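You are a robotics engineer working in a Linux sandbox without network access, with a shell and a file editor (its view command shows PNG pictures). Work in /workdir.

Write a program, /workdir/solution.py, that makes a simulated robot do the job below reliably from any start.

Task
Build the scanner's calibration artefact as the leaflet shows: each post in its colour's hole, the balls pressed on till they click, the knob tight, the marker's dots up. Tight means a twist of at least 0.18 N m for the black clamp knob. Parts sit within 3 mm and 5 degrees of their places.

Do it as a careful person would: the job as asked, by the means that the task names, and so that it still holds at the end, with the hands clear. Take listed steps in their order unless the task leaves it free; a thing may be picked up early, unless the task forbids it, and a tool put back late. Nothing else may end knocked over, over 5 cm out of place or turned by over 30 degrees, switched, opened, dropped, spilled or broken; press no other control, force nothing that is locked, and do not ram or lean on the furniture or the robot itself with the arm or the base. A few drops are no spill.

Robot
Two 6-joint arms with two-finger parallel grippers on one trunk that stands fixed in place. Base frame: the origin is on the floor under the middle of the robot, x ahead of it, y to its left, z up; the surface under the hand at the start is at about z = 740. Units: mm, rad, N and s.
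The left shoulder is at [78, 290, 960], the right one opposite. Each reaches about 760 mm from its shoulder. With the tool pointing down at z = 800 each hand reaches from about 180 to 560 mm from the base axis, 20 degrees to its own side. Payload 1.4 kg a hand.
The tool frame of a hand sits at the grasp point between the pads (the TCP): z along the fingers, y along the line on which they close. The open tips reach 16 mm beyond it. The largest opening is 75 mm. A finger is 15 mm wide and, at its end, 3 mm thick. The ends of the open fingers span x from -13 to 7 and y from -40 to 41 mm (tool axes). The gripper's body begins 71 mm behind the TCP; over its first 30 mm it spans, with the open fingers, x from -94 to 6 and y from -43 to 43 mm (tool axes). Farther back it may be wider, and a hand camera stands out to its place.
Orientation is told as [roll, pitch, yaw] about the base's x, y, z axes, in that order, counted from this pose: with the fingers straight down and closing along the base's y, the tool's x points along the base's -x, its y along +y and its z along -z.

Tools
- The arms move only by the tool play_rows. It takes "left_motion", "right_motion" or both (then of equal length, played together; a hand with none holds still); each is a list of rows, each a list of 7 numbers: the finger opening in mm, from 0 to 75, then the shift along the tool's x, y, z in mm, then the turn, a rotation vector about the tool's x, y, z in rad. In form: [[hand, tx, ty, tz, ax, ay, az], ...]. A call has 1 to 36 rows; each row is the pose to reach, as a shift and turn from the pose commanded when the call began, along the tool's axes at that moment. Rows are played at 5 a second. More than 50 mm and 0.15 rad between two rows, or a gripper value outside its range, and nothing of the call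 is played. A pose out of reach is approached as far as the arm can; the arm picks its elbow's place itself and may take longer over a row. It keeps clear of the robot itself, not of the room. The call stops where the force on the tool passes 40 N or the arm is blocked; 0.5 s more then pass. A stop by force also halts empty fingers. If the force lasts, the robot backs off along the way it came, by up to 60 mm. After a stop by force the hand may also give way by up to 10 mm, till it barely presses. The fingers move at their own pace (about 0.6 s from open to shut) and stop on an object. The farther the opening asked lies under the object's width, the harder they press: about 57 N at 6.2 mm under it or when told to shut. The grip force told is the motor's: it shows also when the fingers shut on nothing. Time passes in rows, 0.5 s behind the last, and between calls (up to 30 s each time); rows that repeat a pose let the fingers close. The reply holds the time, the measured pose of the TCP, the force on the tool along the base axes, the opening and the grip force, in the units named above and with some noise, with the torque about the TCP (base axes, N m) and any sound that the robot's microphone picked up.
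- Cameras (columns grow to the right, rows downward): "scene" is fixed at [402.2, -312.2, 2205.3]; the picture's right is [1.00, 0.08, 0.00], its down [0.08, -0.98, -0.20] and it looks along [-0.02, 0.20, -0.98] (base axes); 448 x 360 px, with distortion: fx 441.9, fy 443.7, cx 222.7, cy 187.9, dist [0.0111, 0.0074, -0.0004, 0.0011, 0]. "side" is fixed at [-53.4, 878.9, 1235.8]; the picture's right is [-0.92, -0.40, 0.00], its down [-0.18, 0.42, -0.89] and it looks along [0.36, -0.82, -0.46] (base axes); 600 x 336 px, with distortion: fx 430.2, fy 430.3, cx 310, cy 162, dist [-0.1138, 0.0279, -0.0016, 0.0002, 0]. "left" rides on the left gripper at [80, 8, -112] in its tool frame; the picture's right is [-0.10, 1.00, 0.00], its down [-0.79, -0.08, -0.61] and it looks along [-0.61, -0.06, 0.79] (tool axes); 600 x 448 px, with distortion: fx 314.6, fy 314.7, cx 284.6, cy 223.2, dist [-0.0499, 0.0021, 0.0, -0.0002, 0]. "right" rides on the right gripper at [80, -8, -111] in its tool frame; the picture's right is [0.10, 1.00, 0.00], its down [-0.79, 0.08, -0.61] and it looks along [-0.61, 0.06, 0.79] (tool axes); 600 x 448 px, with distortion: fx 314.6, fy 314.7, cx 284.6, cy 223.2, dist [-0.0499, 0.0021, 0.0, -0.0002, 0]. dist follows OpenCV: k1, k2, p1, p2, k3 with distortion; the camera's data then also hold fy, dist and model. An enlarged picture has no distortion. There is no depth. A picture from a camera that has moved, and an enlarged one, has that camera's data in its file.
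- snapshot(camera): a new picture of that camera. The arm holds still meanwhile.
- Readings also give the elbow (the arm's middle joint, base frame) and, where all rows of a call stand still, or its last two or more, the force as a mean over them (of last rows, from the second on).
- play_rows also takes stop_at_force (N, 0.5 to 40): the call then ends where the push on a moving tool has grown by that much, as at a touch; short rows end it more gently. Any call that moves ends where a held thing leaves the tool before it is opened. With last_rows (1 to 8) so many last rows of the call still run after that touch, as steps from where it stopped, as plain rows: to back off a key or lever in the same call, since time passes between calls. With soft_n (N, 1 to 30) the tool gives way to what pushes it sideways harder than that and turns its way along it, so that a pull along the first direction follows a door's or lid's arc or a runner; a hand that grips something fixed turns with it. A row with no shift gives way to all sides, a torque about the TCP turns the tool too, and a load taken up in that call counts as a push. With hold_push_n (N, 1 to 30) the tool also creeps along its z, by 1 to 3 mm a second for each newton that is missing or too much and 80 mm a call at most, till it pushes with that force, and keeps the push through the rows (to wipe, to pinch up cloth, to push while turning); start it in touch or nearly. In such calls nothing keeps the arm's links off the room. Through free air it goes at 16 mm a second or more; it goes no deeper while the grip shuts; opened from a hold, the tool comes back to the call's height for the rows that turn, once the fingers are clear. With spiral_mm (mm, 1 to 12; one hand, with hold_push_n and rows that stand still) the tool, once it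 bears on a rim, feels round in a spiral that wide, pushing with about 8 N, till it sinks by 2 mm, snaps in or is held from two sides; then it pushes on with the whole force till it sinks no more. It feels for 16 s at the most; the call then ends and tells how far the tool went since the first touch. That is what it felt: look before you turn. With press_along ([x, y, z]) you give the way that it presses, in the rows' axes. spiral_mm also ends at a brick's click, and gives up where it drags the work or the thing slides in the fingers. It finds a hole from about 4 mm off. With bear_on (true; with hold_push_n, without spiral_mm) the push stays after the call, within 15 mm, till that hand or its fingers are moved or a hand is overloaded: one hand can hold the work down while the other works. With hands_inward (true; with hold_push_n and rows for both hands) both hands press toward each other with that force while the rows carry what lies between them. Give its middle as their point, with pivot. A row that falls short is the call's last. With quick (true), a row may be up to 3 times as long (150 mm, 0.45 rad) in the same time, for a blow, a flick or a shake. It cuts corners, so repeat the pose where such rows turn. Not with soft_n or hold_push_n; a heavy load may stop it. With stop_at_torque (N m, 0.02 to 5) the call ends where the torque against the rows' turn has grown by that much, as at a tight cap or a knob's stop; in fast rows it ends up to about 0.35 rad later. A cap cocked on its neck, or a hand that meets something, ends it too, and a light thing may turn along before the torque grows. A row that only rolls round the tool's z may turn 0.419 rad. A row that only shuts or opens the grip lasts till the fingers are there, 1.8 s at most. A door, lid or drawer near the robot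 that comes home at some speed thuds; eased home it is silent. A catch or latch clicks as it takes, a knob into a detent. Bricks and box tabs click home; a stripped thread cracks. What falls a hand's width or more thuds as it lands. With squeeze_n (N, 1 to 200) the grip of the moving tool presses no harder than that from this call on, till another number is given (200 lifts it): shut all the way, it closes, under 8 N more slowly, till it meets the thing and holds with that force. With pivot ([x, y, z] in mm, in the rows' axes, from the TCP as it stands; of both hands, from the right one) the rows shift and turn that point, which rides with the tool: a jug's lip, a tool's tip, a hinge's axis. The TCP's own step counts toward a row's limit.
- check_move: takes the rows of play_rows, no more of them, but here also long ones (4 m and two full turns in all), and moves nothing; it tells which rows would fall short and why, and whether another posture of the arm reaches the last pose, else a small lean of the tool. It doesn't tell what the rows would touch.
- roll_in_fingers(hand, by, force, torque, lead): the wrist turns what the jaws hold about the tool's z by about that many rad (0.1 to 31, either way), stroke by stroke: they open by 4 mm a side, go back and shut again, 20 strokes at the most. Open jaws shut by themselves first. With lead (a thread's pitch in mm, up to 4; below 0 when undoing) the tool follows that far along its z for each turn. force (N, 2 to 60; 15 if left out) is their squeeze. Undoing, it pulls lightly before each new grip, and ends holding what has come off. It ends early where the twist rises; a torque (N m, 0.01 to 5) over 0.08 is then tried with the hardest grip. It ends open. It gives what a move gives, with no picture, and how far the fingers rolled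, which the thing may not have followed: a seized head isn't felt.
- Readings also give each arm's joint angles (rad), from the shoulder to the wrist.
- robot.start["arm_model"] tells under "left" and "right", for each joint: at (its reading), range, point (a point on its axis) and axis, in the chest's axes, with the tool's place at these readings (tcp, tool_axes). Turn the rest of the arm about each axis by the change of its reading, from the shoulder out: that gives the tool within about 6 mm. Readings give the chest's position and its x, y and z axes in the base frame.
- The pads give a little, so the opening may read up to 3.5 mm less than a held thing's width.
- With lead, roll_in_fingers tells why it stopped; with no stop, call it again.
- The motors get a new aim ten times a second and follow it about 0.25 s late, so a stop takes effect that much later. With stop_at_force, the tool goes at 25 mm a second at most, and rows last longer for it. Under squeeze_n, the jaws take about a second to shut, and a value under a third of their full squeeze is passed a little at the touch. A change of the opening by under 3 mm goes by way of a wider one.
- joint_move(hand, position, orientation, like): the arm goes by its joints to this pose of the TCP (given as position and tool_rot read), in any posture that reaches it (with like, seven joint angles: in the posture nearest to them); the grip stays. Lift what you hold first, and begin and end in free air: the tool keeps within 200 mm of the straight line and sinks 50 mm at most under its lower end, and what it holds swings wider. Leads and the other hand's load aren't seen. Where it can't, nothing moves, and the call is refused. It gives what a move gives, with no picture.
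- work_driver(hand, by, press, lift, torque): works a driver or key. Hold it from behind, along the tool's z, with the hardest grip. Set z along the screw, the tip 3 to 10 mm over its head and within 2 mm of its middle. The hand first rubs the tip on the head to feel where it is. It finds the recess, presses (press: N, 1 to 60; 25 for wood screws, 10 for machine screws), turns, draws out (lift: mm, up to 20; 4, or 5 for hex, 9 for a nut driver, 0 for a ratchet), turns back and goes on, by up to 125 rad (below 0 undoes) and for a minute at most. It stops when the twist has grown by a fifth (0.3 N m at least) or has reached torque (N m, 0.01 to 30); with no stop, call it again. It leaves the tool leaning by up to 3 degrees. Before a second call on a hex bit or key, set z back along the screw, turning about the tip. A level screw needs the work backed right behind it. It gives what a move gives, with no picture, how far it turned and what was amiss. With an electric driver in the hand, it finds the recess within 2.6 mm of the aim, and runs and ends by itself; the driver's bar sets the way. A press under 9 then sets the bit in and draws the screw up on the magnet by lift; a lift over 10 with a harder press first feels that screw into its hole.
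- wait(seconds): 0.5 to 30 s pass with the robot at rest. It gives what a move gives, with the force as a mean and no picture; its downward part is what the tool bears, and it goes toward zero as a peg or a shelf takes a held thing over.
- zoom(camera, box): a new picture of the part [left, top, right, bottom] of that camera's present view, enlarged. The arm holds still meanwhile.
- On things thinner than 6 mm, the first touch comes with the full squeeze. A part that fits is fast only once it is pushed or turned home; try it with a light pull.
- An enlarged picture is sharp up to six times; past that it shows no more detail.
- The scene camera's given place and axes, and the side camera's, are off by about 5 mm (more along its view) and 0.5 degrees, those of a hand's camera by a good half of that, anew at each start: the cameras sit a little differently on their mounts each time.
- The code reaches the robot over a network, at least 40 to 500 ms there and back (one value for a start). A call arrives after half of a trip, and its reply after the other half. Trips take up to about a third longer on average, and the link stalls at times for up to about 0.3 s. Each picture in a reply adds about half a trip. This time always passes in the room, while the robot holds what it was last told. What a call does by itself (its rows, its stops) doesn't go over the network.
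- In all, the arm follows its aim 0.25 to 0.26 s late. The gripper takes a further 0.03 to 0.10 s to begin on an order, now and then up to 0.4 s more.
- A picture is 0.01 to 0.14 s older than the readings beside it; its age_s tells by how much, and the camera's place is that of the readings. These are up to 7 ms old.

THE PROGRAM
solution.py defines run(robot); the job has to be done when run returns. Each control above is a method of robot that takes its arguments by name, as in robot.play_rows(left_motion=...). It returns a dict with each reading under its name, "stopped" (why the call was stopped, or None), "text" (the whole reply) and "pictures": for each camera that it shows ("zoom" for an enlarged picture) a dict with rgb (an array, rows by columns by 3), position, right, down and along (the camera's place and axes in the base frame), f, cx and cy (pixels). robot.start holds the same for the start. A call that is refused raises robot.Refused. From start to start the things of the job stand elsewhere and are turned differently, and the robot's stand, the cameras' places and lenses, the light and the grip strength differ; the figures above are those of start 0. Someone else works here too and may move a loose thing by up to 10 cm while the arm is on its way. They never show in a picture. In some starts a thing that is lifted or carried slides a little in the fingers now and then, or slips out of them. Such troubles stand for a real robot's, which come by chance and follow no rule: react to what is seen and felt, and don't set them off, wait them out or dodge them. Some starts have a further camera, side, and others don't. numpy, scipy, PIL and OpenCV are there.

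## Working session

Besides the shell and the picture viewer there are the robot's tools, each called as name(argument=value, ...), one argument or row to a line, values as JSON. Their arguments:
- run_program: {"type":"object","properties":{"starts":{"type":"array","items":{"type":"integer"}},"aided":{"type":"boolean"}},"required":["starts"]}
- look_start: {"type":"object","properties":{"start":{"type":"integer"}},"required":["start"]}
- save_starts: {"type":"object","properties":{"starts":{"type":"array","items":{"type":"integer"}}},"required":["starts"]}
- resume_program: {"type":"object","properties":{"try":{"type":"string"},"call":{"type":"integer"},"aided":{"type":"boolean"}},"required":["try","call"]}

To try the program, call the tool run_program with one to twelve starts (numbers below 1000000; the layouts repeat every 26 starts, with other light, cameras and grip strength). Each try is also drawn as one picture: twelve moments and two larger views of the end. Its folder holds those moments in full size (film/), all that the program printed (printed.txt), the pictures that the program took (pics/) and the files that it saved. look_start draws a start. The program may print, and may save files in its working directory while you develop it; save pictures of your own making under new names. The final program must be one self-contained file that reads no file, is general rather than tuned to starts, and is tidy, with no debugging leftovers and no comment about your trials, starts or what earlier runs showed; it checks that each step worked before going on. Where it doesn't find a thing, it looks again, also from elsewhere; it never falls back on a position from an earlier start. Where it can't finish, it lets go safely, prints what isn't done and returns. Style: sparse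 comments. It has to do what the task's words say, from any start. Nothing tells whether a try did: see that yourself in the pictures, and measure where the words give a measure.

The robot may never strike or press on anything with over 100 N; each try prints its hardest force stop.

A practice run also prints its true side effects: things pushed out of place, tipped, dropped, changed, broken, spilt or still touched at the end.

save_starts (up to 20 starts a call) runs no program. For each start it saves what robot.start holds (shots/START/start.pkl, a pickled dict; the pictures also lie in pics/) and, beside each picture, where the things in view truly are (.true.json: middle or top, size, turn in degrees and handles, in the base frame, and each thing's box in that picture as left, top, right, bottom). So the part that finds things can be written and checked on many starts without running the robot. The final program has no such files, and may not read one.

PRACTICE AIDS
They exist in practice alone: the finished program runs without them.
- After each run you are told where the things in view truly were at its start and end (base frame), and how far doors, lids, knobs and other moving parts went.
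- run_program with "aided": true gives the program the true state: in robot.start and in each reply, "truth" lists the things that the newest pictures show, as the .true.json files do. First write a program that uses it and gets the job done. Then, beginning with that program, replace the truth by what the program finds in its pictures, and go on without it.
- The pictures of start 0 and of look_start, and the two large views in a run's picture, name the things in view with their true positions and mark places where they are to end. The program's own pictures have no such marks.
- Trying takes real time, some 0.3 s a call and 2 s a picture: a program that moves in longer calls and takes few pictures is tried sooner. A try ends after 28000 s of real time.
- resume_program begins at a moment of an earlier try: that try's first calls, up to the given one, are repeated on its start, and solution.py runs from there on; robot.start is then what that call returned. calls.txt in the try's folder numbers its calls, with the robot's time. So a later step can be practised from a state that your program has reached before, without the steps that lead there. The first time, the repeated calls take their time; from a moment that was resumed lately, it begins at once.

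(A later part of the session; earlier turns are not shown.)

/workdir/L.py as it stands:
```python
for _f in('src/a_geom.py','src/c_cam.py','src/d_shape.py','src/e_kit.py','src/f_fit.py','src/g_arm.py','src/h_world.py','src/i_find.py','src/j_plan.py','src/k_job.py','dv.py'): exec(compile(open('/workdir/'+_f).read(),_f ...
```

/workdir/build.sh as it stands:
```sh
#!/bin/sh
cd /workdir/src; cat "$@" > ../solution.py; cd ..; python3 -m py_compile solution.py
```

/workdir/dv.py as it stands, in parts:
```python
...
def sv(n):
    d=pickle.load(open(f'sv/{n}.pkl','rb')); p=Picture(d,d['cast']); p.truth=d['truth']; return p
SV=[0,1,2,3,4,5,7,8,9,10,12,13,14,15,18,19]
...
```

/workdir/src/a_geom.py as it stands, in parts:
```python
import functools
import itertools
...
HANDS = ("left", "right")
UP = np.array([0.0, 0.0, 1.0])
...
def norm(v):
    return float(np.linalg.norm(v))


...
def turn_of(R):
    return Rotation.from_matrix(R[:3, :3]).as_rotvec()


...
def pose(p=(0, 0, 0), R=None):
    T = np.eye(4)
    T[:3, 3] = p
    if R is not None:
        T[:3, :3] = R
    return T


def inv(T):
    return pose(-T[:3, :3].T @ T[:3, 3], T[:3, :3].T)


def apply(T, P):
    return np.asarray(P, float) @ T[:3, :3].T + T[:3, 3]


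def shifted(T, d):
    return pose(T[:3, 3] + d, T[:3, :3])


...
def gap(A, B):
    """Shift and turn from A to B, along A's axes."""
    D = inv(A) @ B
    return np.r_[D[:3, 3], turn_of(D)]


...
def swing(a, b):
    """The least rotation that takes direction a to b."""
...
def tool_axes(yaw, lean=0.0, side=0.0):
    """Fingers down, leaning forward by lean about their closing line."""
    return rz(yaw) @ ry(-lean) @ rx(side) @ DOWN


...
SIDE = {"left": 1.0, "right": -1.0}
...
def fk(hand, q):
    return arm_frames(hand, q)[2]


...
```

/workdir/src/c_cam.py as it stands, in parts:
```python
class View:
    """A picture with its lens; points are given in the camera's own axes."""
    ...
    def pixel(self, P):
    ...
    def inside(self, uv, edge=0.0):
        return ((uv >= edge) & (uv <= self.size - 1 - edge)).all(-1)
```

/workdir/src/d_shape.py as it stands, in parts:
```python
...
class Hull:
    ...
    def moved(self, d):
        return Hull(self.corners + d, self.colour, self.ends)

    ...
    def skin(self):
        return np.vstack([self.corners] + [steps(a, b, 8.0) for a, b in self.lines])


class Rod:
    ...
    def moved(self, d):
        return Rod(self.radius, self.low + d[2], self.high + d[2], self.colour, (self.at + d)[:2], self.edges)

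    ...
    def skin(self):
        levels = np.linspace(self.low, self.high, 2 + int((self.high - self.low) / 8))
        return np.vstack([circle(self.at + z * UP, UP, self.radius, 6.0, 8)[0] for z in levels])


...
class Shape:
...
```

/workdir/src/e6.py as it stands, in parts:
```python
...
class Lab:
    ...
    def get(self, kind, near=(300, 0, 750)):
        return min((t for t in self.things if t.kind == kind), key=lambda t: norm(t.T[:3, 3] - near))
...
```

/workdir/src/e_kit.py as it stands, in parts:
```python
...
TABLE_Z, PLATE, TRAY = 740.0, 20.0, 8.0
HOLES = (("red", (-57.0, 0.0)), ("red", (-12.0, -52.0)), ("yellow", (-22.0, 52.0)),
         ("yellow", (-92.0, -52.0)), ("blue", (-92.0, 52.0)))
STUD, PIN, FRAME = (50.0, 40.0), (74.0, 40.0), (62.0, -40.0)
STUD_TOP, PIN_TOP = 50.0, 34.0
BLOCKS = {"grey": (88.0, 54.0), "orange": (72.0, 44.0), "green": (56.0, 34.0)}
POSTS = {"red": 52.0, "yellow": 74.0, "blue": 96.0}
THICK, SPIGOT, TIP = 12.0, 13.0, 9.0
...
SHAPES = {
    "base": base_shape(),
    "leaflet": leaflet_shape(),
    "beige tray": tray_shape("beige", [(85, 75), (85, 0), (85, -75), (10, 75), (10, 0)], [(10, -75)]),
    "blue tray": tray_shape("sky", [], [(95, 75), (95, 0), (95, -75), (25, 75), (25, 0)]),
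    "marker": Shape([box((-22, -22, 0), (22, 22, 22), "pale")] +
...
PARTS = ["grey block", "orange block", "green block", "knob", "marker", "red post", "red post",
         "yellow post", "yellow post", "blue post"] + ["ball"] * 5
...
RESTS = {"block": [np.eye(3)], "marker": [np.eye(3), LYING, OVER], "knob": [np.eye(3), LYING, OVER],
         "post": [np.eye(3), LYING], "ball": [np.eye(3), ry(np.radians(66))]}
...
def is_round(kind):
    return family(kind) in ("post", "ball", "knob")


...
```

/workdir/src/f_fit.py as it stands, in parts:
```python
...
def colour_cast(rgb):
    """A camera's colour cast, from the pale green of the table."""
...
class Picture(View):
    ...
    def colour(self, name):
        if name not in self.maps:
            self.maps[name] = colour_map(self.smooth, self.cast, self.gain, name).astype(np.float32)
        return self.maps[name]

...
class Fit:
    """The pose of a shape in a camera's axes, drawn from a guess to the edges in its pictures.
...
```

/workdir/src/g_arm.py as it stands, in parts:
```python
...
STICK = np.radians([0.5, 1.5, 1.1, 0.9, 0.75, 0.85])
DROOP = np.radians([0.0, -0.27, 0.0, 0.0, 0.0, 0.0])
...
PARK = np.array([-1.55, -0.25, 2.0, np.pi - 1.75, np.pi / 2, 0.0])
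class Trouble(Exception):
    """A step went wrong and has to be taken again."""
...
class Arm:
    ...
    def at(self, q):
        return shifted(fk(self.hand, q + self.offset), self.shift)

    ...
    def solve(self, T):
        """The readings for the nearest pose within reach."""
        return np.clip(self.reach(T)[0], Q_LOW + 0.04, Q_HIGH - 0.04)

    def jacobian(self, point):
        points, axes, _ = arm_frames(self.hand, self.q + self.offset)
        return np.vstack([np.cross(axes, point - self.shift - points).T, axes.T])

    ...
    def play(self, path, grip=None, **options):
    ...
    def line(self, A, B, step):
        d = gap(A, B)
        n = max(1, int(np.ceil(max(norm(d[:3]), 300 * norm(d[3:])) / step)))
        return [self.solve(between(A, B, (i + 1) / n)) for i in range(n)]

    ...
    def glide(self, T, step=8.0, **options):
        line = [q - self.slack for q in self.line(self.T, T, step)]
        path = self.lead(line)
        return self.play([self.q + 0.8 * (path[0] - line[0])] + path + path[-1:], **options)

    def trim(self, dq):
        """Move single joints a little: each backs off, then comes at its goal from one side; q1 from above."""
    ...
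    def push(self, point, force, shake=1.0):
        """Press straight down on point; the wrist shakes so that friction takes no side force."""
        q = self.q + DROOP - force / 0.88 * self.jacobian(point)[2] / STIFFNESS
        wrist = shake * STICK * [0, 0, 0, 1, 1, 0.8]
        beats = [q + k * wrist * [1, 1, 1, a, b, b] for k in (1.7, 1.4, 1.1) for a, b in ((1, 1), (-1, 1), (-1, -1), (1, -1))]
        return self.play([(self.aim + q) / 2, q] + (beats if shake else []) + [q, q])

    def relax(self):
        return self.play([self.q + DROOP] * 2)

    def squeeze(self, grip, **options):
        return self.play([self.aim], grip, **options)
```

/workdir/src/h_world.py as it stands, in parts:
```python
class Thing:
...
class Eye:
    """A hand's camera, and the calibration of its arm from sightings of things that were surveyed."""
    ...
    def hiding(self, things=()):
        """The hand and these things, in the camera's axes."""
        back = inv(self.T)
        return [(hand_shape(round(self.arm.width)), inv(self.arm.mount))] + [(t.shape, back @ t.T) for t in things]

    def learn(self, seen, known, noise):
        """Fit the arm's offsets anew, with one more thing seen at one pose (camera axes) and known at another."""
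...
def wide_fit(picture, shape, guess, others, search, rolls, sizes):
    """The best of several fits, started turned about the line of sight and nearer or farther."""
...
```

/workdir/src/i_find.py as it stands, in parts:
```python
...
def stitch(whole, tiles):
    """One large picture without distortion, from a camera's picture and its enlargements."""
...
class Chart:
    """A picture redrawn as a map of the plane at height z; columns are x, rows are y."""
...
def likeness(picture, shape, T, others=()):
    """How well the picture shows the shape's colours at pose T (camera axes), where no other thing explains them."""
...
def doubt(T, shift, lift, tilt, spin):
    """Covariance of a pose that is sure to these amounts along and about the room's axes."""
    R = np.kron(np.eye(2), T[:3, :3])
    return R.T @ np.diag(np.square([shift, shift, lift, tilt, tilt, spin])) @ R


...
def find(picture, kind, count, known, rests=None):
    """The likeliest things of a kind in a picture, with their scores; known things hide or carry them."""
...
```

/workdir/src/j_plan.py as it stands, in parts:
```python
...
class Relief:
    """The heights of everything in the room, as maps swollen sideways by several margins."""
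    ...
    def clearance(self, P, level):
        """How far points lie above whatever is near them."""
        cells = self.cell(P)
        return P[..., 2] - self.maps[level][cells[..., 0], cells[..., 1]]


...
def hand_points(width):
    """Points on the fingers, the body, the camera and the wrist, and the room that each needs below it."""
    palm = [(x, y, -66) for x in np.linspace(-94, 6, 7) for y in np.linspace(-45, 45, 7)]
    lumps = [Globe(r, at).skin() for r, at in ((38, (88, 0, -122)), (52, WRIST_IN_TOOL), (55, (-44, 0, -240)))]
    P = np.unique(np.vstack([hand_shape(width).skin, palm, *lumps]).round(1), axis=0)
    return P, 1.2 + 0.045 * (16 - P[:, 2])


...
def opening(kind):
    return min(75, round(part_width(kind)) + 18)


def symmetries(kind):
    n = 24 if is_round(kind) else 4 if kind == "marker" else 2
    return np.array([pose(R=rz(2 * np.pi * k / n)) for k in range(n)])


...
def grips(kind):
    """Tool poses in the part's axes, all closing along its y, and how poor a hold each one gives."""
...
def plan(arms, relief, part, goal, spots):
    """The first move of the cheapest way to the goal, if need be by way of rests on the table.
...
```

```bash
cd /workdir && cat >> src/g_arm.py <<'EOF'

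    def settle(self, T):
        """Bring each joint near its angle for pose T."""
        for _ in range(4):
            dq = self.solve(T) - self.q - self.slack
            dq *= np.abs(dq) > np.radians([0.3, 0.4, 0.6, 0.7, 0.6, 0.6])
            if not dq.any():
                break
            self.trim(dq)

    def correction(self, point, goal, yaw=None, sink=True):
        """Turns of the wrist, and with sink of q1, that take a point of the tool to goal and its yaw to yaw's."""
        p = apply(self.T, point)
        J = self.jacobian(p)
        rows = [0, 1] + [2] * sink + [5] * (yaw is not None)
        joints = [3, 4] + [1] * sink + [5] * (yaw is not None)
        error = np.r_[goal - p, 0, 0, 0 if yaw is None else turn_of(yaw @ inv(self.T))[2]]
        dq = np.zeros(6)
        dq[joints] = np.linalg.solve(J[np.ix_(rows, joints)], error[rows])
        return dq, np.abs(dq) * np.r_[np.linalg.norm(J[:3, :5], axis=0), 60]

    def nudge(self, point, goal, yaw=None, sink=True, within=0.4):
        """Trim the wrist till its share of the correction is small. Tells whether anything had to move."""
        for n in range(9):
            dq, size = self.correction(point, goal, yaw, sink)
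            dq *= (size > within * (1 + n / 8)) & (np.arange(6) > 2)
            if not dq.any():
                break
            self.trim(dq)
        return n > 0

    def peck(self, point, depth):
        """Lower a point of the tool by depth with q1 alone."""
        first, down = self.q + DROOP, np.eye(6)[1]
        dq = depth / abs(self.jacobian(apply(self.T, point))[2, 1])
        return self.play([first + down * (0.8 * STICK if k == 0 else self.lag[1] - DROOP + k * dq)
                          for k in (0, 0.25, 0.5, 0.75, 1, 1)])
EOF
cat > src/k_job.py <<'EOF'


class Step:
    """A part's place on the base, the height over it at which the part first engages, and the push that seats it."""

    def __init__(self, kind, place, entry, force, point=(0, 0, 0)):
        self.kind, self.T, self.entry, self.force, self.point = kind, pose(place), entry, force, np.array(point, float)

    def goal(self, B, T):
        """The pose in its place on a base at B that is nearest to a part's pose T."""
        S = B @ self.T
        if is_round(self.kind):
            return pose(S[:3, 3], swing(T[:3, 2], S[:3, 2]) @ T[:3, :3])
        return max(S @ symmetries(self.kind), key=lambda C: C[:3, 0] @ T[:3, 0])


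STEPS = ([Step(colour + " block", (62, 40, i * THICK), STUD_TOP - i * THICK, 6) for i, colour in enumerate(BLOCKS)] +
         [Step("knob", (*STUD, 3 * THICK), STUD_TOP - 3 * THICK, 5), Step("marker", (*FRAME, 0), 7, 8)] +
         [Step(colour + " post", (*at, -SPIGOT), SPIGOT, 16) for colour, at in HOLES] +
         [Step("ball", (*at, POSTS[colour] - SPIGOT - TIP), TIP, 30) for colour, at in HOLES])


class Job:
    def __init__(self, robot):
        self.robot = robot
        self.arms = [Arm(robot, hand) for hand in HANDS]
        self.eyes = {arm: Eye(robot, arm) for arm in self.arms}
        self.fixed, self.loose, self.built = [], [], []
        self.base, self.spots, self.held = None, [], None

    def assembly(self):
        """The base with what is built on it."""
        thing = Thing("base", self.base.T)
        thing.shape = Shape(thing.shape.solids + [solid.moved(step.T[:3, 3]) for step in self.built
                                                  for solid in SHAPES[step.kind].solids])
        return thing

    def things(self, but=None):
        return self.fixed + [self.assembly()] + [t for t in self.loose if t is not but and t is not self.held]

    # Survey and calibration

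    def overview(self):
        """A sharp picture of the table from the scene camera."""
        whole = View(self.robot.snapshot(camera="scene")["pictures"]["scene"])
        table = np.array(list(itertools.product(np.arange(150, 750, 15), np.arange(-660, 650, 15), [750])))
        uv = whole.pixel(apply(inv(whole.T), table))
        uv = uv[whole.inside(uv)]
        size = whole.size * whole.f[0] / (whole.T[2, 3] - TABLE_Z)
        counts = np.ceil((np.ptp(uv, axis=0) - 4) / (size - 4)).astype(int)
        tiles = []
        for corner in itertools.product(*map(np.linspace, uv.min(0), uv.max(0) - size, counts)):
            if ((uv >= np.add(corner, 2)) & (uv <= corner + size - 2)).all(1).any():
                corners = [int(v) for v in (*corner, *(corner + size + 1))]
                tiles.append(View(self.robot.zoom(camera="scene", box=corners)["pictures"]["zoom"]))
        return Picture(stitch(whole, tiles), colour_cast(whole.rgb))

    def survey(self):
        picture = self.overview()
        for kind in ("leaflet", "beige tray", "blue tray"):
            self.fixed.append(find(picture, kind, 1, self.fixed)[0][1])
        self.base = find(picture, "base", 1, self.fixed)[0][1]
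        self.loose = []
        for kind, count in collections.Counter(step.kind for step in STEPS if step not in self.built).items():
            found = find(picture, kind, count, self.things(), RESTS["post"] if kind == "red post" else None)
            self.loose += [thing for _, thing in found[:count]]
        chart = Chart(picture, TABLE_Z, 4.0)
        bare = cv2.blur(chart.flat.colour("table") * chart.seen, (15, 15))
        self.spots = chart.xy[::10, ::10][bare[::10, ::10] > 0.6]

    def calibrate(self, arm):
        eye, middle = self.eyes[arm], self.base.T[:3, 3]
        outward = np.arctan2(middle[1] - 300 * SIDE[arm.hand], middle[0] - 60)
        for yaw, lean in ((0, 0.15), (0.9, 0.35), (-0.9, 0.35)):
            self.travel(arm, pose(middle, tool_axes(outward + yaw, lean)) @ pose([45, 0, -150]), land=False)
            picture, base = eye.picture(), self.assembly()
            fit = wide_fit(picture, base.shape, inv(picture.T) @ base.T, eye.hiding(), 45,
                           np.radians([-8, -4, 0, 4, 8]), (0.94, 1, 1.06))
            note("calibrate", arm.hand, fit.support)  # dev
            if fit.support > 0.5:
                eye.learn(fit.T, base.T, [0.7] * 3 + [0.003] * 3)

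    # Moving

    def travel(self, arm, T, land=True):
        """Go to a pose, rising over whatever is in the way."""
        for other in self.arms:
            if other is not arm and np.abs(other.q - PARK).max() > 0.15:
                self.move(other, other.at(PARK), True)
        self.move(arm, T, land)

    def move(self, arm, T, land):
        relief, goal = Relief(self.things()), arm.solve(T)
        points, room = hand_points(round(max(arm.grip, arm.width)))
        if self.held and self.holder is arm:
            load = apply(self.H, self.held.shape.skin)
            points, room = np.vstack([points, load]), np.r_[room, np.zeros(len(load))]
        count = 2 + int(np.abs((goal - arm.q) * [550, 450, 300, 250, 250, 250]).max() / 36)
        poses = [arm.at(q) for q in np.linspace(arm.q, goal, count)]
        rise = [max(0, (22 + room - relief.clearance(apply(S, points), 3)).max()) for S in poses]
        over = [shifted(S, dz * UP) for S, dz in zip(poses, ndimage.maximum_filter1d(rise, 5))]
        path = arm.line(poses[0], over[0], 25) + [arm.solve(S) for S in over]
        stopped = arm.play(path + path[-1:] * 2)
        if land and not stopped and norm(arm.T[:3, 3] - T[:3, 3]) > 12:
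            stopped = arm.glide(T, 14)
        if stopped:
            raise Trouble(stopped)

    # Looking

    def sight(self, arm, part, search, learn=False):
        """Measure a loose part anew. Tells how well the picture bears that out."""
        eye = self.eyes[arm]
        picture = eye.picture(part.middle, 2 * (part.shape.reach + search) + 12)
        others, T = eye.hiding(self.near(part)), part.T
        tilt = 0.012 if is_round(part.kind) else 0.1 if learn else 0.02
        for reach in (search, 0):
            fit = Fit([picture], part.shape, inv(eye.T) @ T, doubt(T, search / 2, search / 4, tilt, 0.1), others, reach)
            T = eye.T @ fit.T
        score = fit.support * likeness(picture, part.shape, fit.T, others)
        note("sight", part.kind, fit.support, score, T[:3, 3] - part.T[:3, 3], np.degrees(turn_of(T @ inv(part.T))))  # dev
        if score > 0.2:
            if learn:
                eye.learn(fit.T @ pose(part.shape.middle), part.T @ pose(part.shape.middle), [3, 3, 2, 9, 9, 9])
            part.T = eye.T @ fit.T
        return score

    def near(self, part):
        return [t for t in self.things(part) if norm(t.middle - part.middle) < t.shape.reach + 160]

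    def sight_held(self, arm, slack, picture=None):
        """Measure the held part's pose in the fingers; slack is how far it may have slid."""
        eye, part = self.eyes[arm], self.held
        picture = picture or eye.picture(apply(arm.T @ self.H, part.shape.middle), 2 * part.shape.reach + 30)
        R = np.kron(np.eye(2), self.H[:3, :3])
        sigma = R.T @ np.diag(np.square([slack, 0.5, slack, 0.01, slack / 40, 0.01])) @ R
        fit = Fit([picture], part.shape, inv(arm.mount) @ self.H, sigma, eye.hiding(), slack)
        note("held", fit.support, gap(self.H, arm.mount @ fit.T) * [1, 1, 1, 57, 57, 57])  # dev
        self.H = arm.mount @ fit.T
        part.T = arm.T @ self.H
        return fit.support

    def sight_base(self, arm, at, others, pictures=()):
        """The base's pose as this hand sees it, measured around a point."""
        eye, base = self.eyes[arm], self.assembly()
        pictures = [eye.picture(), *pictures]
        base.shape.middle = apply(inv(base.T), at)
        fit = Fit(pictures, base.shape, inv(eye.T) @ base.T, [3] * 3 + [0.012] * 3, eye.hiding(others), 8)
        note("base", fit.support, gap(base.T, eye.T @ fit.T) * [1, 1, 1, 57, 57, 57])  # dev
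        if fit.support > 0.45:
            eye.learn(fit.T, base.T, [1.0] * 3 + [0.004] * 3)
        return eye.T @ fit.T

    # Handling

    def pick(self, part, arm, G):
        arm.grip = opening(part.kind)
        self.travel(arm, shifted(part.T @ G, 55 * UP))
        self.sight(arm, part, 20, learn=True)
        T = part.T @ G
        arm.settle(shifted(T, 45 * UP))
        arm.glide(shifted(T, 1.5 * UP))
        self.sight(arm, part, 4)
        T = part.T @ G
        note("at grasp", gap(T, arm.T) * [1, 1, 1, 57, 57, 57])  # dev
        for _ in range(3):
            dq, size = arm.correction((0, 0, 0), T[:3, 3])
            if size[1] < 2:
                break
            arm.trim(dq * (size > 1))
        arm.nudge((0, 0, 0), T[:3, 3], None if is_round(part.kind) else T, sink=False, within=0.8)
        note("trimmed", gap(T, arm.T) * [1, 1, 1, 57, 57, 57])  # dev
        arm.squeeze(0.0)
        self.held, self.holder, self.H = part, arm, inv(arm.T) @ part.T
        self.H = shifted(self.H, [0, -apply(self.H, part.shape.middle)[1], 0])
        note("shut", arm.width, gap(T, arm.T) * [1, 1, 1, 57, 57, 57])  # dev
        arm.glide(shifted(arm.T, 35 * UP))
        self.sight_held(arm, 3)

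    def aim(self, arm, step, miss):
        """Hover with the held part just over its place, and line it up by sight. Returns its goal."""
        eye, part = self.eyes[arm], self.held
        for look in range(4):
            part.T = arm.T @ self.H
            picture = eye.picture(part.middle - (0.3 * part.shape.reach + 4) * UP, 2 * part.shape.reach + 50)
            self.sight_held(arm, 3 if look == 0 else 1, picture)
            goal = step.goal(self.sight_base(arm, apply(self.base.T, step.T[:3, 3] + step.entry * UP), [part], [picture]), part.T)
            gate = goal[:3, 3] + miss + (step.entry - 1.5) * UP
            T = shifted(goal, (step.entry + 6) * UP) @ inv(self.H)
            note("aim", gate - (arm.T @ self.H)[:3, 3], np.degrees(turn_of(T @ inv(arm.T))))  # dev
            if look == 0:
                arm.settle(T)
            if not arm.nudge(self.H[:3, 3], gate, None if is_round(part.kind) else T) and look:
                break
        return goal

    def seat(self, arm, step):
        part = self.held
        self.travel(arm, shifted(step.goal(self.base.T, part.T), (step.entry + 14) * UP) @ inv(self.H))
EOF
cat > src/x_dev.py <<'EOF'

import pickle, time, sys
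np.set_printoptions(precision=2, suppress=True, linewidth=220)
LOG = []
DEV = {}
def note(*a):
    r = DEV.get('robot')
    print(f"[{r.n if r else 0}]", *[f"{v:.2f}" if isinstance(v, float) else v for v in a], flush=True)
def keep(tag, **k):
    LOG.append(dict(tag=tag, **k))
class Pk(pickle.Pickler):
    def persistent_id(self, o):
        if isinstance(o, Counted): return ('robot', 0)
        if isinstance(o, type) and globals().get(o.__name__) is o: return ('class', o.__name__)
        if isinstance(o, Step): return ('step', STEPS.index(o))
        if isinstance(o, Shape):
            for k, s in SHAPES.items():
                if s is o: return ('shape', k)
class Up(pickle.Unpickler):
    def persistent_load(self, p):
        return {'robot': lambda k: DEV.get('robot'), 'class': lambda k: globals()[k], 'shape': lambda k: SHAPES[k], 'step': lambda k: STEPS[k]}[p[0]](p[1])
def dump():
    pickle.dump(LOG, open('log.pkl', 'wb'))
def save(job, name, **more):
    job.more = more; job.call = DEV['robot'].n
    with open(name + '.pkl', 'wb') as f: Pk(f).dump(job)
    note('SAVED', name)
def load_job(f):
    job = Up(open('/workdir/runs/' + f + '.pkl', 'rb')).load()
    if 'robot' in DEV: DEV['robot'].n = job.call
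    return job
def extra(r):
    return ' | '.join(l for l in r['text'].split('\n') if not l.startswith(('left_', 'right_', 'chest', 'time_s', 'left joints', 'right joints')))
class Counted:
    def __init__(self, robot):
        self._r = robot; self.n = 0; self.start = robot.start; self.Refused = robot.Refused; DEV['robot'] = self; self.truth = robot.start.get('truth')
    def __getattr__(self, k):
        f = getattr(self._r, k)
        def g(**kw):
            self.n += 1
            r = f(**kw)
            if r.get('truth'): self.truth = r['truth']
            for p in r.get('pictures', {}).values(): p['call'] = self.n
            if k not in ('snapshot', 'zoom') and extra(r).strip(): note('   reply', k, extra(r)[:260])
            return r
        return g
_pi = Picture.__init__
def _pinit(self, data, cast):
    _pi(self, data, cast); self.call = data.get('call')
Picture.__init__ = _pinit
_fi = Fit.__init__
def _finit(self, pictures, shape, guess, sigma, others=(), search=0.0):
    _fi(self, pictures, shape, guess, sigma, others, search)
    if getattr(pictures[0], 'call', None):
        name = lambda s: next((k for k, v in SHAPES.items() if v is s), None) or ('hand' if len(s.solids) == 7 else 'asm')
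        keep(sys._getframe(1).f_code.co_name, calls=[p.call for p in pictures], cast=pictures[0].cast, kind=name(shape), n=len(shape.solids), guess=guess, sigma=sigma, X=self.T,
             support=self.support, others=[(name(s), T, len(s.solids), float(s.skin[:, 1][s.skin[:, 2] > 10].max() * 2 - 4.4) if name(s) == 'hand' else 0) for s, T in others], cam=pictures[0].T, middle=shape.middle)
Fit.__init__ = _finit
NAMES = {'artefact base': 'base', 'long post': 'blue post', 'medium post': 'yellow post', 'short post': 'red post', 'large step block': 'grey block',
         'medium step block': 'orange block', 'small step block': 'green block', 'dot marker block': 'marker', 'reference ball': 'ball', 'black clamp knob': 'knob'}
EOF
sed -i 's/^import functools/import collections\nimport functools/' src/a_geom.py
echo a_geom.py c_cam.py d_shape.py e_kit.py f_fit.py g_arm.py h_world.py i_find.py j_plan.py k_job.py x_dev.py > lib.txt
cat > t12.py <<'EOF'
exec(open('L.py').read())
import time
class R: start=pickle.load(open('shots/0/start.pkl','rb'))
arms=[Arm(R,h) for h in HANDS]
print(fk('left',PARK)[:3,3], {k:len(grips(k)[0]) for k in set(PARTS)})
for n in [int(a) for a in sys.argv[1:]] or SV:
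    F=found(n); job=Job.__new__(Job); job.fixed,job.base,job.loose,job.built,job.held=F[:3],F[3],F[4:],[],None
    chart = Chart(sv(n), TABLE_Z, 4.0); bare = cv2.blur(chart.flat.colour("table") * chart.seen, (15, 15)); spots = chart.xy[::10, ::10][bare[::10, ::10] > 0.6]
    out=[]; t0=time.time()
    for step in STEPS:
        P=[(plan(arms,Relief(job.things(t)),t,job.base.T@step.T,[]),t) for t in job.loose if t.kind==step.kind]
        (c,arm,G,T,fin),t=min(P,key=lambda p:p[0][0]); S=T@G
        out.append(f"{step.kind[:3]} {arm.hand[0]}{c:.1f}/{np.degrees(np.arctan2(-S[2,0],-S[2,2])):.0f}")
        job.loose.remove(t); job.built.append(step)
    print(n,len(spots),f'{time.time()-t0:.0f}s',' '.join(out))
EOF
python3 t12.py
```

```text
[ 63.38 462.42 990.87] {'orange block': 204, 'red post': 360, 'green block': 204, 'blue post': 1409, 'marker': 720, 'knob': 120, 'ball': 120, 'yellow post': 900, 'grey block': 204}
0 284 17s gre l11.5/-17 ora r7.7/7 gre r1.6/19 kno r0.8/13 mar r2.4/7 red l0.8/12 red r0.9/19 yel l0.8/12 yel l0.9/12 blu l0.8/12 bal r0.9/25 bal r0.8/19 bal l1.0/24 bal l1.1/18 bal l2.6/42
1 252 16s gre l2.3/19 ora l2.6/19 gre l2.8/25 kno l0.8/18 mar r2.4/5 red l0.9/11 red r1.2/22 yel l0.9/11 yel l0.9/11 blu l0.8/11 bal r0.9/16 bal r0.9/16 bal r0.9/22 bal r1.1/28 bal r2.2/16
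2 335 13s gre l1.5/17 ora l2.9/17 gre l1.9/17 kno l1.2/23 mar r7.4/23 red l0.9/17 red l1.7/17 yel l0.8/11 yel l0.8/11 blu l0.8/11 bal r0.8/17 bal r0.9/17 bal r0.9/23 bal r0.9/17 bal r1.5/23
3 280 13s gre l4.0/30 ora r3.4/24 gre r1.2/6 kno l1.3/24 mar r2.3/12 red r1.0/18 red l1.1/18 yel l0.8/18 yel l0.9/12 blu l0.8/12 bal r0.8/18 bal l0.8/18 bal r0.9/18 bal r0.9/18 bal r2.7/30
4 273 13s gre linf/-48 ora r1.5/6 gre r6.4/-24 kno l4.4/42 mar r2.4/12 red l0.9/12 red r0.9/18 yel l1.7/30 yel l0.9/12 blu l0.8/18 bal r0.9/18 bal r0.9/18 bal r0.8/24 bal r0.9/18 bal r1.9/30
5 272 13s gre linf/-49 ora l1.5/17 gre r2.3/7 kno l0.8/17 mar r2.2/12 red l0.8/17 red l2.1/29 yel l0.8/11 yel l0.8/11 blu l0.8/12 bal l0.8/23 bal r0.9/18 bal r0.9/24 bal r0.8/18 bal l2.0/30
7 227 13s gre l6.7/-24 ora l3.5/-6 gre r3.3/0 kno l0.8/12 mar r2.4/12 red l1.0/12 red r1.0/18 yel l0.8/12 yel l0.9/12 blu l0.8/12 bal l0.9/24 bal r0.8/18 bal r0.9/18 bal l1.1/18 bal r0.8/24
8 317 16s gre l3.6/-6 ora l1.2/6 gre l1.3/6 kno l0.8/18 mar r2.6/12 red r0.9/12 red l0.9/12 yel l0.8/12 yel l1.0/12 blu l1.1/6 bal r0.8/18 bal r0.9/18 bal r1.0/18 bal l1.1/12 bal r1.5/18
9 288 9s gre linf/-48 ora linf/-48 gre linf/-48 kno l2.3/36 mar r7.1/24 red l1.2/18 red l0.9/12 yel l2.2/36 yel l0.8/12 blu l1.8/30 bal l1.5/30 bal r1.6/36 bal r10.8/48 bal linf/-180 bal linf/-180
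10 254 14s gre r3.2/31 ora l3.7/31 gre r1.8/19 kno l1.7/31 mar r2.9/13 red l0.9/13 red l3.3/31 yel l0.8/13 yel l0.9/19 blu l0.8/13 bal r0.9/19 bal r1.2/13 bal r1.2/25 bal r2.1/7 bal r2.4/42
12 276 13s gre l1.8/7 ora l1.7/1 gre r1.3/11 kno l2.2/36 mar r6.6/17 red l1.2/24 red l2.7/35 yel l0.9/12 yel l2.4/36 blu l0.8/18 bal r0.9/17 bal r0.9/17 bal r0.9/23 bal r1.3/23 bal r1.8/35
13 260 13s gre linf/-48 ora l3.2/30 gre r4.6/-12 kno l1.7/24 mar r2.1/13 red l0.8/12 red l2.1/12 yel l0.8/18 yel l0.8/12 blu l0.8/12 bal l0.8/18 bal r0.8/19 bal l1.2/30 bal r0.9/19 bal r1.6/37
14 245 10s gre linf/-48 ora r2.4/18 gre r2.6/18 kno l4.9/42 mar r2.3/12 red l7.8/48 red l9.0/54 yel l2.8/36 yel l0.9/18 blu l2.2/30 bal r0.9/24 bal r0.9/18 bal r1.2/30 bal r0.9/24 bal linf/-180
15 303 11s gre l2.4/18 ora l1.5/6 gre l3.3/6 kno l0.8/12 mar r2.5/12 red l0.8/12 red l1.1/12 yel l0.8/12 yel l0.8/12 blu l0.8/12 bal l0.8/18 bal r0.9/24 bal r2.3/42 bal r2.7/42 bal linf/180
18 288 17s gre l3.1/-6 ora linf/-48 gre r1.7/-0 kno l1.0/6 mar r2.7/12 red l1.0/12 red linf/-180 yel l0.8/12 yel l0.8/12 blu l0.8/12 bal r0.8/17 bal l0.9/18 bal r0.9/23 bal r1.4/23 bal r1.6/17
19 306 13s gre l2.0/6 ora l1.7/6 gre r3.2/30 kno l0.8/11 mar r8.5/35 red r1.0/17 red l4.5/35 yel l0.8/17 yel l7.2/47 blu l1.5/29 bal r0.9/17 bal l1.7/35 bal r0.8/18 bal r1.1/29 bal r1.7/35
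```

```bash
cd /workdir
cat > src/e13.py <<'EOF'

def height(job, arm, goal):
    return (arm.T @ job.H)[:3, 3] - goal[:3, 3]
def fetch(job, step):
    P = [(plan(job.arms, Relief(job.things(t)), t, job.base.T @ step.T, []), t) for t in job.loose if t.kind == step.kind]
    (c, arm, G, T, fin), part = min(P, key=lambda p: p[0][0]); note('plan', step.kind, arm.hand, c)
    job.pick(part, arm, G)
    job.travel(arm, shifted(T, (step.entry + 10) * UP) @ inv(job.H))
    return arm, part
def put(job, arm, step):
    part = job.held; foot = job.H[:3, 3]
    for attempt in range(4):
        goal = job.aim(arm, step, np.zeros(3)); foot = job.H[:3, 3]
        arm.peck(foot, height(job, arm, goal)[2] - step.entry + 6); note('pecked', height(job, arm, goal) - step.entry * UP)
        for F in (3, 5):
            if height(job, arm, goal)[2] < step.entry - 3: break
            arm.push(apply(arm.T, foot), F); note('pushed', height(job, arm, goal) - step.entry * UP)
        if height(job, arm, goal)[2] < step.entry - 3: break
        arm.relax(); arm.glide(shifted(goal, (step.entry + 8) * UP) @ inv(job.H))
    else:
        raise Trouble('no entry')
    arm.relax()
    if height(job, arm, goal)[2] > 4:
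        arm.glide(shifted(goal, -1 * UP) @ inv(job.H), 4); note('lowered', height(job, arm, goal))
    return goal
def release(job, arm, step, goal):
    part = job.held; part.T = arm.T @ job.H
    job.sight_held(arm, 1); B = job.sight_base(arm, goal[:3, 3], [part]); note('IN PLACE?', gap(step.goal(B, part.T), part.T) * [1, 1, 1, 57, 57, 57])
    arm.relax(); arm.squeeze(opening(part.kind)); arm.glide(shifted(arm.T, 45 * UP)); job.held = None
    part.T = goal; job.sight(arm, part, 4); B = job.sight_base(arm, goal[:3, 3], [part]); note('PLACED', gap(step.goal(B, part.T), part.T) * [1, 1, 1, 57, 57, 57])
    job.loose.remove(part); job.built.append(step)
def run(robot):
    robot = Counted(robot)
    try:
        job = Job(robot)
        for arm in job.arms: arm.play([PARK] * 3)
        job.survey()
        for arm in job.arms: job.calibrate(arm); note(arm.hand, np.degrees(arm.offset), arm.shift)
        save(job, 'cal')
        for i, step in enumerate(STEPS[:3]):
            arm, part = fetch(job, step); save(job, f'held{i}')
            goal = put(job, arm, step)
            arm.push(apply(arm.T, job.H[:3, 3]), 4); note('pressed', height(job, arm, goal))
            release(job, arm, step, goal); save(job, f'done{i}')
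    finally:
        dump()
EOF
./build.sh $(cat lib.txt) e13.py
```

```text
(no output)
```

run_program(
  starts=[17,0],
  aided=true,
)

```text
start 17: the program ran to its end; ended at 948 s after 427 calls; force stops 0; side effects: none; picture: runs/015_start17/film.png
truly, at the start (base frame, mm): artefact base middle [418.0, 71.0, 775.0], turned 171.0 degrees; long post middle [432.0, 305.0, 796.0], turned -90.0 degrees; medium post middle [432.0, 380.0, 785.0], turned -90.0 degrees; short post middle [565.0, 365.0, 766.0], turned -71.0 degrees; medium post middle [432.0, 230.0, 785.0], turned -90.0 degrees; short post middle [328.0, 418.0, 774.0], turned -84.0 degrees; large step block middle [224.0, 74.0, 746.0], turned 0.0 degrees; medium step block middle [278.0, 491.0, 746.0], turned -14.0 degrees; small step block middle [316.0, -207.0, 754.0], turned 162.0 degrees; dot marker block middle [437.0, -496.0, 751.0], turned -6.0 degrees; reference ball middle [285.0, -115.0, 758.0], turned 83.0 degrees; reference ball middle [191.0, -142.0, 758.0], turned -93.0 degrees; reference ball middle [374.0, -456.0, 758.0], turned -79.0 degrees; reference ball middle [288.0, -434.0, 758.0], turned -116.0 degrees; reference ball middle [526.0, -246.0, 758.0], turned 50.0 degrees; black clamp knob middle [221.0, -11.0, 752.0], turned 7.0 degrees
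truly, at the end (base frame, mm): artefact base middle [418.0, 71.0, 775.0], turned 171.0 degrees; long post middle [432.0, 305.0, 796.0], turned -90.0 degrees; medium post middle [432.0, 380.0, 785.0], turned -90.0 degrees; short post middle [565.0, 365.0, 766.0], turned -71.0 degrees; medium post middle [432.0, 230.0, 785.0], turned -90.0 degrees; short post middle [328.0, 418.0, 774.0], turned -84.0 degrees; large step block middle [224.0, 74.0, 746.0], turned 0.0 degrees; medium step block middle [350.0, 41.0, 768.0], turned -9.0 degrees; small step block middle [378.0, -217.0, 754.0], turned 178.0 degrees; dot marker block middle [437.0, -496.0, 751.0], turned -6.0 degrees; reference ball middle [285.0, -115.0, 758.0], turned 83.0 degrees; reference ball middle [191.0, -142.0, 758.0], turned -93.0 degrees; reference ball middle [374.0, -456.0, 758.0], turned -79.0 degrees; reference ball middle [288.0, -442.0, 758.0], turned -114.0 degrees; reference ball middle [532.0, -247.0, 758.0], turned 56.0 degrees; black clamp knob middle [221.0, -11.0, 752.0], turned 7.0 degrees
9 -0.35  0.02]
[314] SAVED held1
[315] held 0.75 [ 0.14 -0.01  0.14 -0.05  0.17  0.04]
[316] base 0.65 [ 0.75  1.09  1.62  0.48 -0.12 -0.07]
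[316] aim [ 1.86 -3.36 -4.72] [-1.14 -0.21 -0.33]
[321] held 0.78 [-0.05  0.02 -0.09 -0.01  0.03 -0.02]
[322] base 0.63 [ 0.36  0.33  1.55  0.55 -0.22 -0.01]
[322] aim [-1.22  2.17 -4.39] [ 0.15  0.39 -0.22]
[328] held 0.78 [ 0.   -0.    0.   -0.01 -0.    0.01]
[329] base 0.64 [ 0.33  0.69  1.26  0.39 -0.08 -0.04]
[329] aim [-1.18  1.62 -4.13] [-0.05  0.47 -0.24]
[330] pecked [-1.27 -0.04 -7.22]
[332] lowered [-1.28  0.24 -3.45]
[333] pressed [-0.88  0.01 -5.42]
[334] held 0.65 [ 0.04  0.    0.19  0.1   0.09 -0.01]
[335] base 0.61 [1.19 1.06 1.27 0.36 0.04 0.02]
[335] IN PLACE? [ 0.31 -0.35 -5.1  -0.19 -0.03 -0.02]
[339] sight orange block 0.37 0.32 [-3.56 -1.39 -0.88] [-0.23 -1.97 -0.02]
[340] base 0.66 [-0.15  1.78  0.25  0.29 -0.   -0.08]
[340] PLACED [3.71 0.97 0.12 0.   1.91 0.  ]
[340] SAVED done1
[340] plan green block right 1.40
[345] sight green block 0.56 0.54 [ 2.43 -1.7  -3.1 ] [ 0.18 -1.36  0.13]
[351] sight green block 0.51 0.42 [-1.18  0.62 -2.72] [ 0.26 -0.48 -0.55]
[351] at grasp [10.89  3.37 -0.99  1.4   2.91  4.78]
[363] trimmed [ 11.26   3.78  -6.95  20.42 -17.61  -7.91]
[364] shut 0.00 [-24.31  33.83  -3.42  14.87 -27.48  -3.3 ]
[366] held 0.05 [-0.81 -0.3   1.4   0.02  0.27  0.06]
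[368] SAVED held2
[369] held 0.06 [ 0.59  0.48 -1.4  -0.02 -0.05 -0.09]
[370] base 0.62 [ 0.45 -0.71  1.17 -0.01 -0.38 -0.06]
[370] aim [-25.36 -37.21   2.46] [-6.52  7.06  0.4 ]
[384] held 0.05 [ 0.01 -0.14  0.11 -0.02  0.01 -0.08]
[385] base 0.54 [-3.3   3.02  1.76  0.14 -0.26 -0.07]
[385] aim [ 32.41  24.92 -65.84] [ 7.54 -9.43 -3.37]
[395] held 0.12 [-0.06  0.12  0.17  0.01  0.31  0.04]
[396] base 0.77 [-3.87  2.49  1.54 -0.14 -0.31 -0.34]
[396] aim [-37.05 -52.64 -88.66] [-11.64   9.77   4.21]
[406] held 0.07 [-0.03 -0.03 -0.    0.    0.04  0.04]
[407] base 0.64 [-3.66  2.6   1.67 -0.2  -0.25  0.02]
[407] aim [ 13.49   9.25 -95.95] [ 2.35 -5.2  -2.19]
[417] pecked [ 22.75  36.35 -12.55]
[419] lowered [15.19 28.21 -9.39]
[420] pressed [ 13.    38.74 -14.46]
[421] held 0.05 [-0.08  0.04  0.03 -0.03 -0.11 -0.03]
[422] base 0.54 [ 0.71 -1.33 -0.44 -0.01 -0.15 -0.28]
[422] IN PLACE? [-11.09 -36.3  -12.66  -7.62   1.2    0.5 ]
[426] sight green block 0.14 0.00 [ 1.27 -2.4   0.72] [-0.1  -0.18 -0.39]
[427] base 0.70 [-3.07 -0.19  1.09 -0.2  -0.08 -0.47]
[427] PLACED [-0.97  3.12  0.73 -0.01 -0.17  0.47]
[427] SAVED done2

start 0: the program crashed; ended at 447 s after 226 calls; force stops 1, the hardest at 40 N; side effects: none; picture: runs/015_start0/film.png
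truly, at the start (base frame, mm): artefact base middle [386.0, 62.0, 775.0], turned -94.0 degrees; long post middle [440.0, 364.0, 796.0], turned -84.0 degrees; medium post middle [432.0, 439.0, 785.0], turned -84.0 degrees; short post middle [223.0, 191.0, 766.0], turned -167.0 degrees; medium post middle [449.0, 290.0, 785.0], turned -84.0 degrees; short post middle [327.0, 467.0, 774.0], turned -66.0 degrees; large step block middle [233.0, 290.0, 754.0], turned -177.0 degrees; medium step block middle [200.0, 42.0, 746.0], turned -179.0 degrees; small step block middle [526.0, -32.0, 746.0], turned 35.0 degrees; dot marker block middle [316.0, -246.0, 759.0], turned 48.0 degrees; reference ball middle [243.0, -312.0, 766.0], turned -28.0 degrees; reference ball middle [197.0, -41.0, 758.0], turned 32.0 degrees; reference ball middle [481.0, -424.0, 758.0], turned -63.0 degrees; reference ball middle [417.0, -293.0, 766.0], turned -23.0 degrees; reference ball middle [435.0, -109.0, 758.0], turned -29.0 degrees; black clamp knob middle [212.0, 139.0, 752.0], turned -172.0 degrees
truly, at the end (base frame, mm): artefact base middle [386.0, 62.0, 775.0], turned -94.0 degrees; long post middle [441.0, 364.0, 796.0], turned -84.0 degrees; medium post middle [432.0, 439.0, 785.0], turned -84.0 degrees; short post middle [223.0, 191.0, 766.0], turned -167.0 degrees; medium post middle [449.0, 290.0, 785.0], turned -84.0 degrees; short post middle [327.0, 467.0, 774.0], turned -66.0 degrees; large step block middle [422.0, -2.0, 768.0], turned -94.0 degrees; medium step block middle [200.0, 42.0, 746.0], turned -179.0 degrees; small step block middle [526.0, -32.0, 746.0], turned 35.0 degrees; dot marker block middle [316.0, -246.0, 759.0], turned 48.0 degrees; reference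 ball middle [243.0, -312.0, 766.0], turned -28.0 degrees; reference ball middle [197.0, -41.0, 758.0], turned 32.0 degrees; reference ball middle [481.0, -424.0, 758.0], turned -63.0 degrees; reference ball middle [417.0, -293.0, 766.0], turned -23.0 degrees; reference ball middle [435.0, -109.0, 758.0], turned -29.0 degrees; black clamp knob middle [212.0, 139.0, 752.0], turned -172.0 degrees
 right hand out of reach, approached as far as the arm can: row 11 (row 11: the arm is stretched; short by 10.0 mm and 0.035 rad)
[195]    reply play_rows right hand out of reach, approached as far as the arm can: row 24 (row 24: joint 4 at its end (1 is at the shoulder); short by 8.0 mm and 0.14 rad)
[197]    reply play_rows right hand out of reach, approached as far as the arm can: row 1 (row 1: joint 4 at its end (1 is at the shoulder); short by 9.0 mm and 0.035 rad)
[202] held 0.06 [-0.05 -0.06  0.04 -0.02  0.05 -0.06]
[203] base 0.66 [ 2.6   2.93 -2.98 -0.34 -0.27 -0.13]
[203] aim [  44.29  174.34 -173.86] [  0.63  41.99 -43.98]
[213] pecked [ -50.64 -304.4   -17.7 ]
[217] lowered [ 134.22 -146.07  -47.14]
[218] pressed [ 151.95 -351.42  -41.43]
[219] held 0.03 [-0.03 -0.    0.01 -0.   -0.01 -0.01]
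[220] base 0.61 [ 4.28  0.78 -7.99  0.32 -0.96  0.23]
[220] IN PLACE? [338.51 177.89 -41.73  13.43  -7.64 -32.5 ]
[223]    reply play_rows right hand out of reach, approached as far as the arm can: row 3 (row 3: joint 4 at its end (1 is at the shoulder); short by 11.0 mm and 0.017 rad)
[224] sight orange block 0.00 0.00 [-0.  0. -0.] [0. 0. 0.]
[225] base 0.00 [-0. -0.  0.  0.  0. -0.]
[225] PLACED [ 2.34  2.59 -2.38 -0.37 -0.21 -0.1 ]
[225] SAVED done1
[225] plan green block right 1.79
[226]    reply play_rows stops so far: 1, the hardest at 40 N | stopped in row 4 (right hand): the force on the tool passed its limit at 40 N (the readings are from after the stop); the commanded pose is now the measured one
Traceback (most recent call last):
  File "solution.py", line 1490, in run
    arm, part = fetch(job, step); save(job, f'held{i}')
                ~~~~~^^^^^^^^^^^
  File "solution.py", line 1456, in fetch
    job.pick(part, arm, G)
    ~~~~~~~~^^^^^^^^^^^^^^
  File "solution.py", line 1348, in pick
    self.travel(arm, shifted(part.T @ G, 55 * UP))
    ~~~~~~~~~~~^^^^^^^^^^^^^^^^^^^^^^^^^^^^^^^^^^^
  File "solution.py", line 1280, in travel
    self.move(arm, T, land)
    ~~~~~~~~~^^^^^^^^^^^^^^
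  File "solution.py", line 1297, in move
    raise Trouble(stopped)
<run_path>.Trouble: stopped in row 4 (right hand): the force on the tool passed its limit at 40 N (the readings are from after the stop); the commanded pose is now the measured one
```

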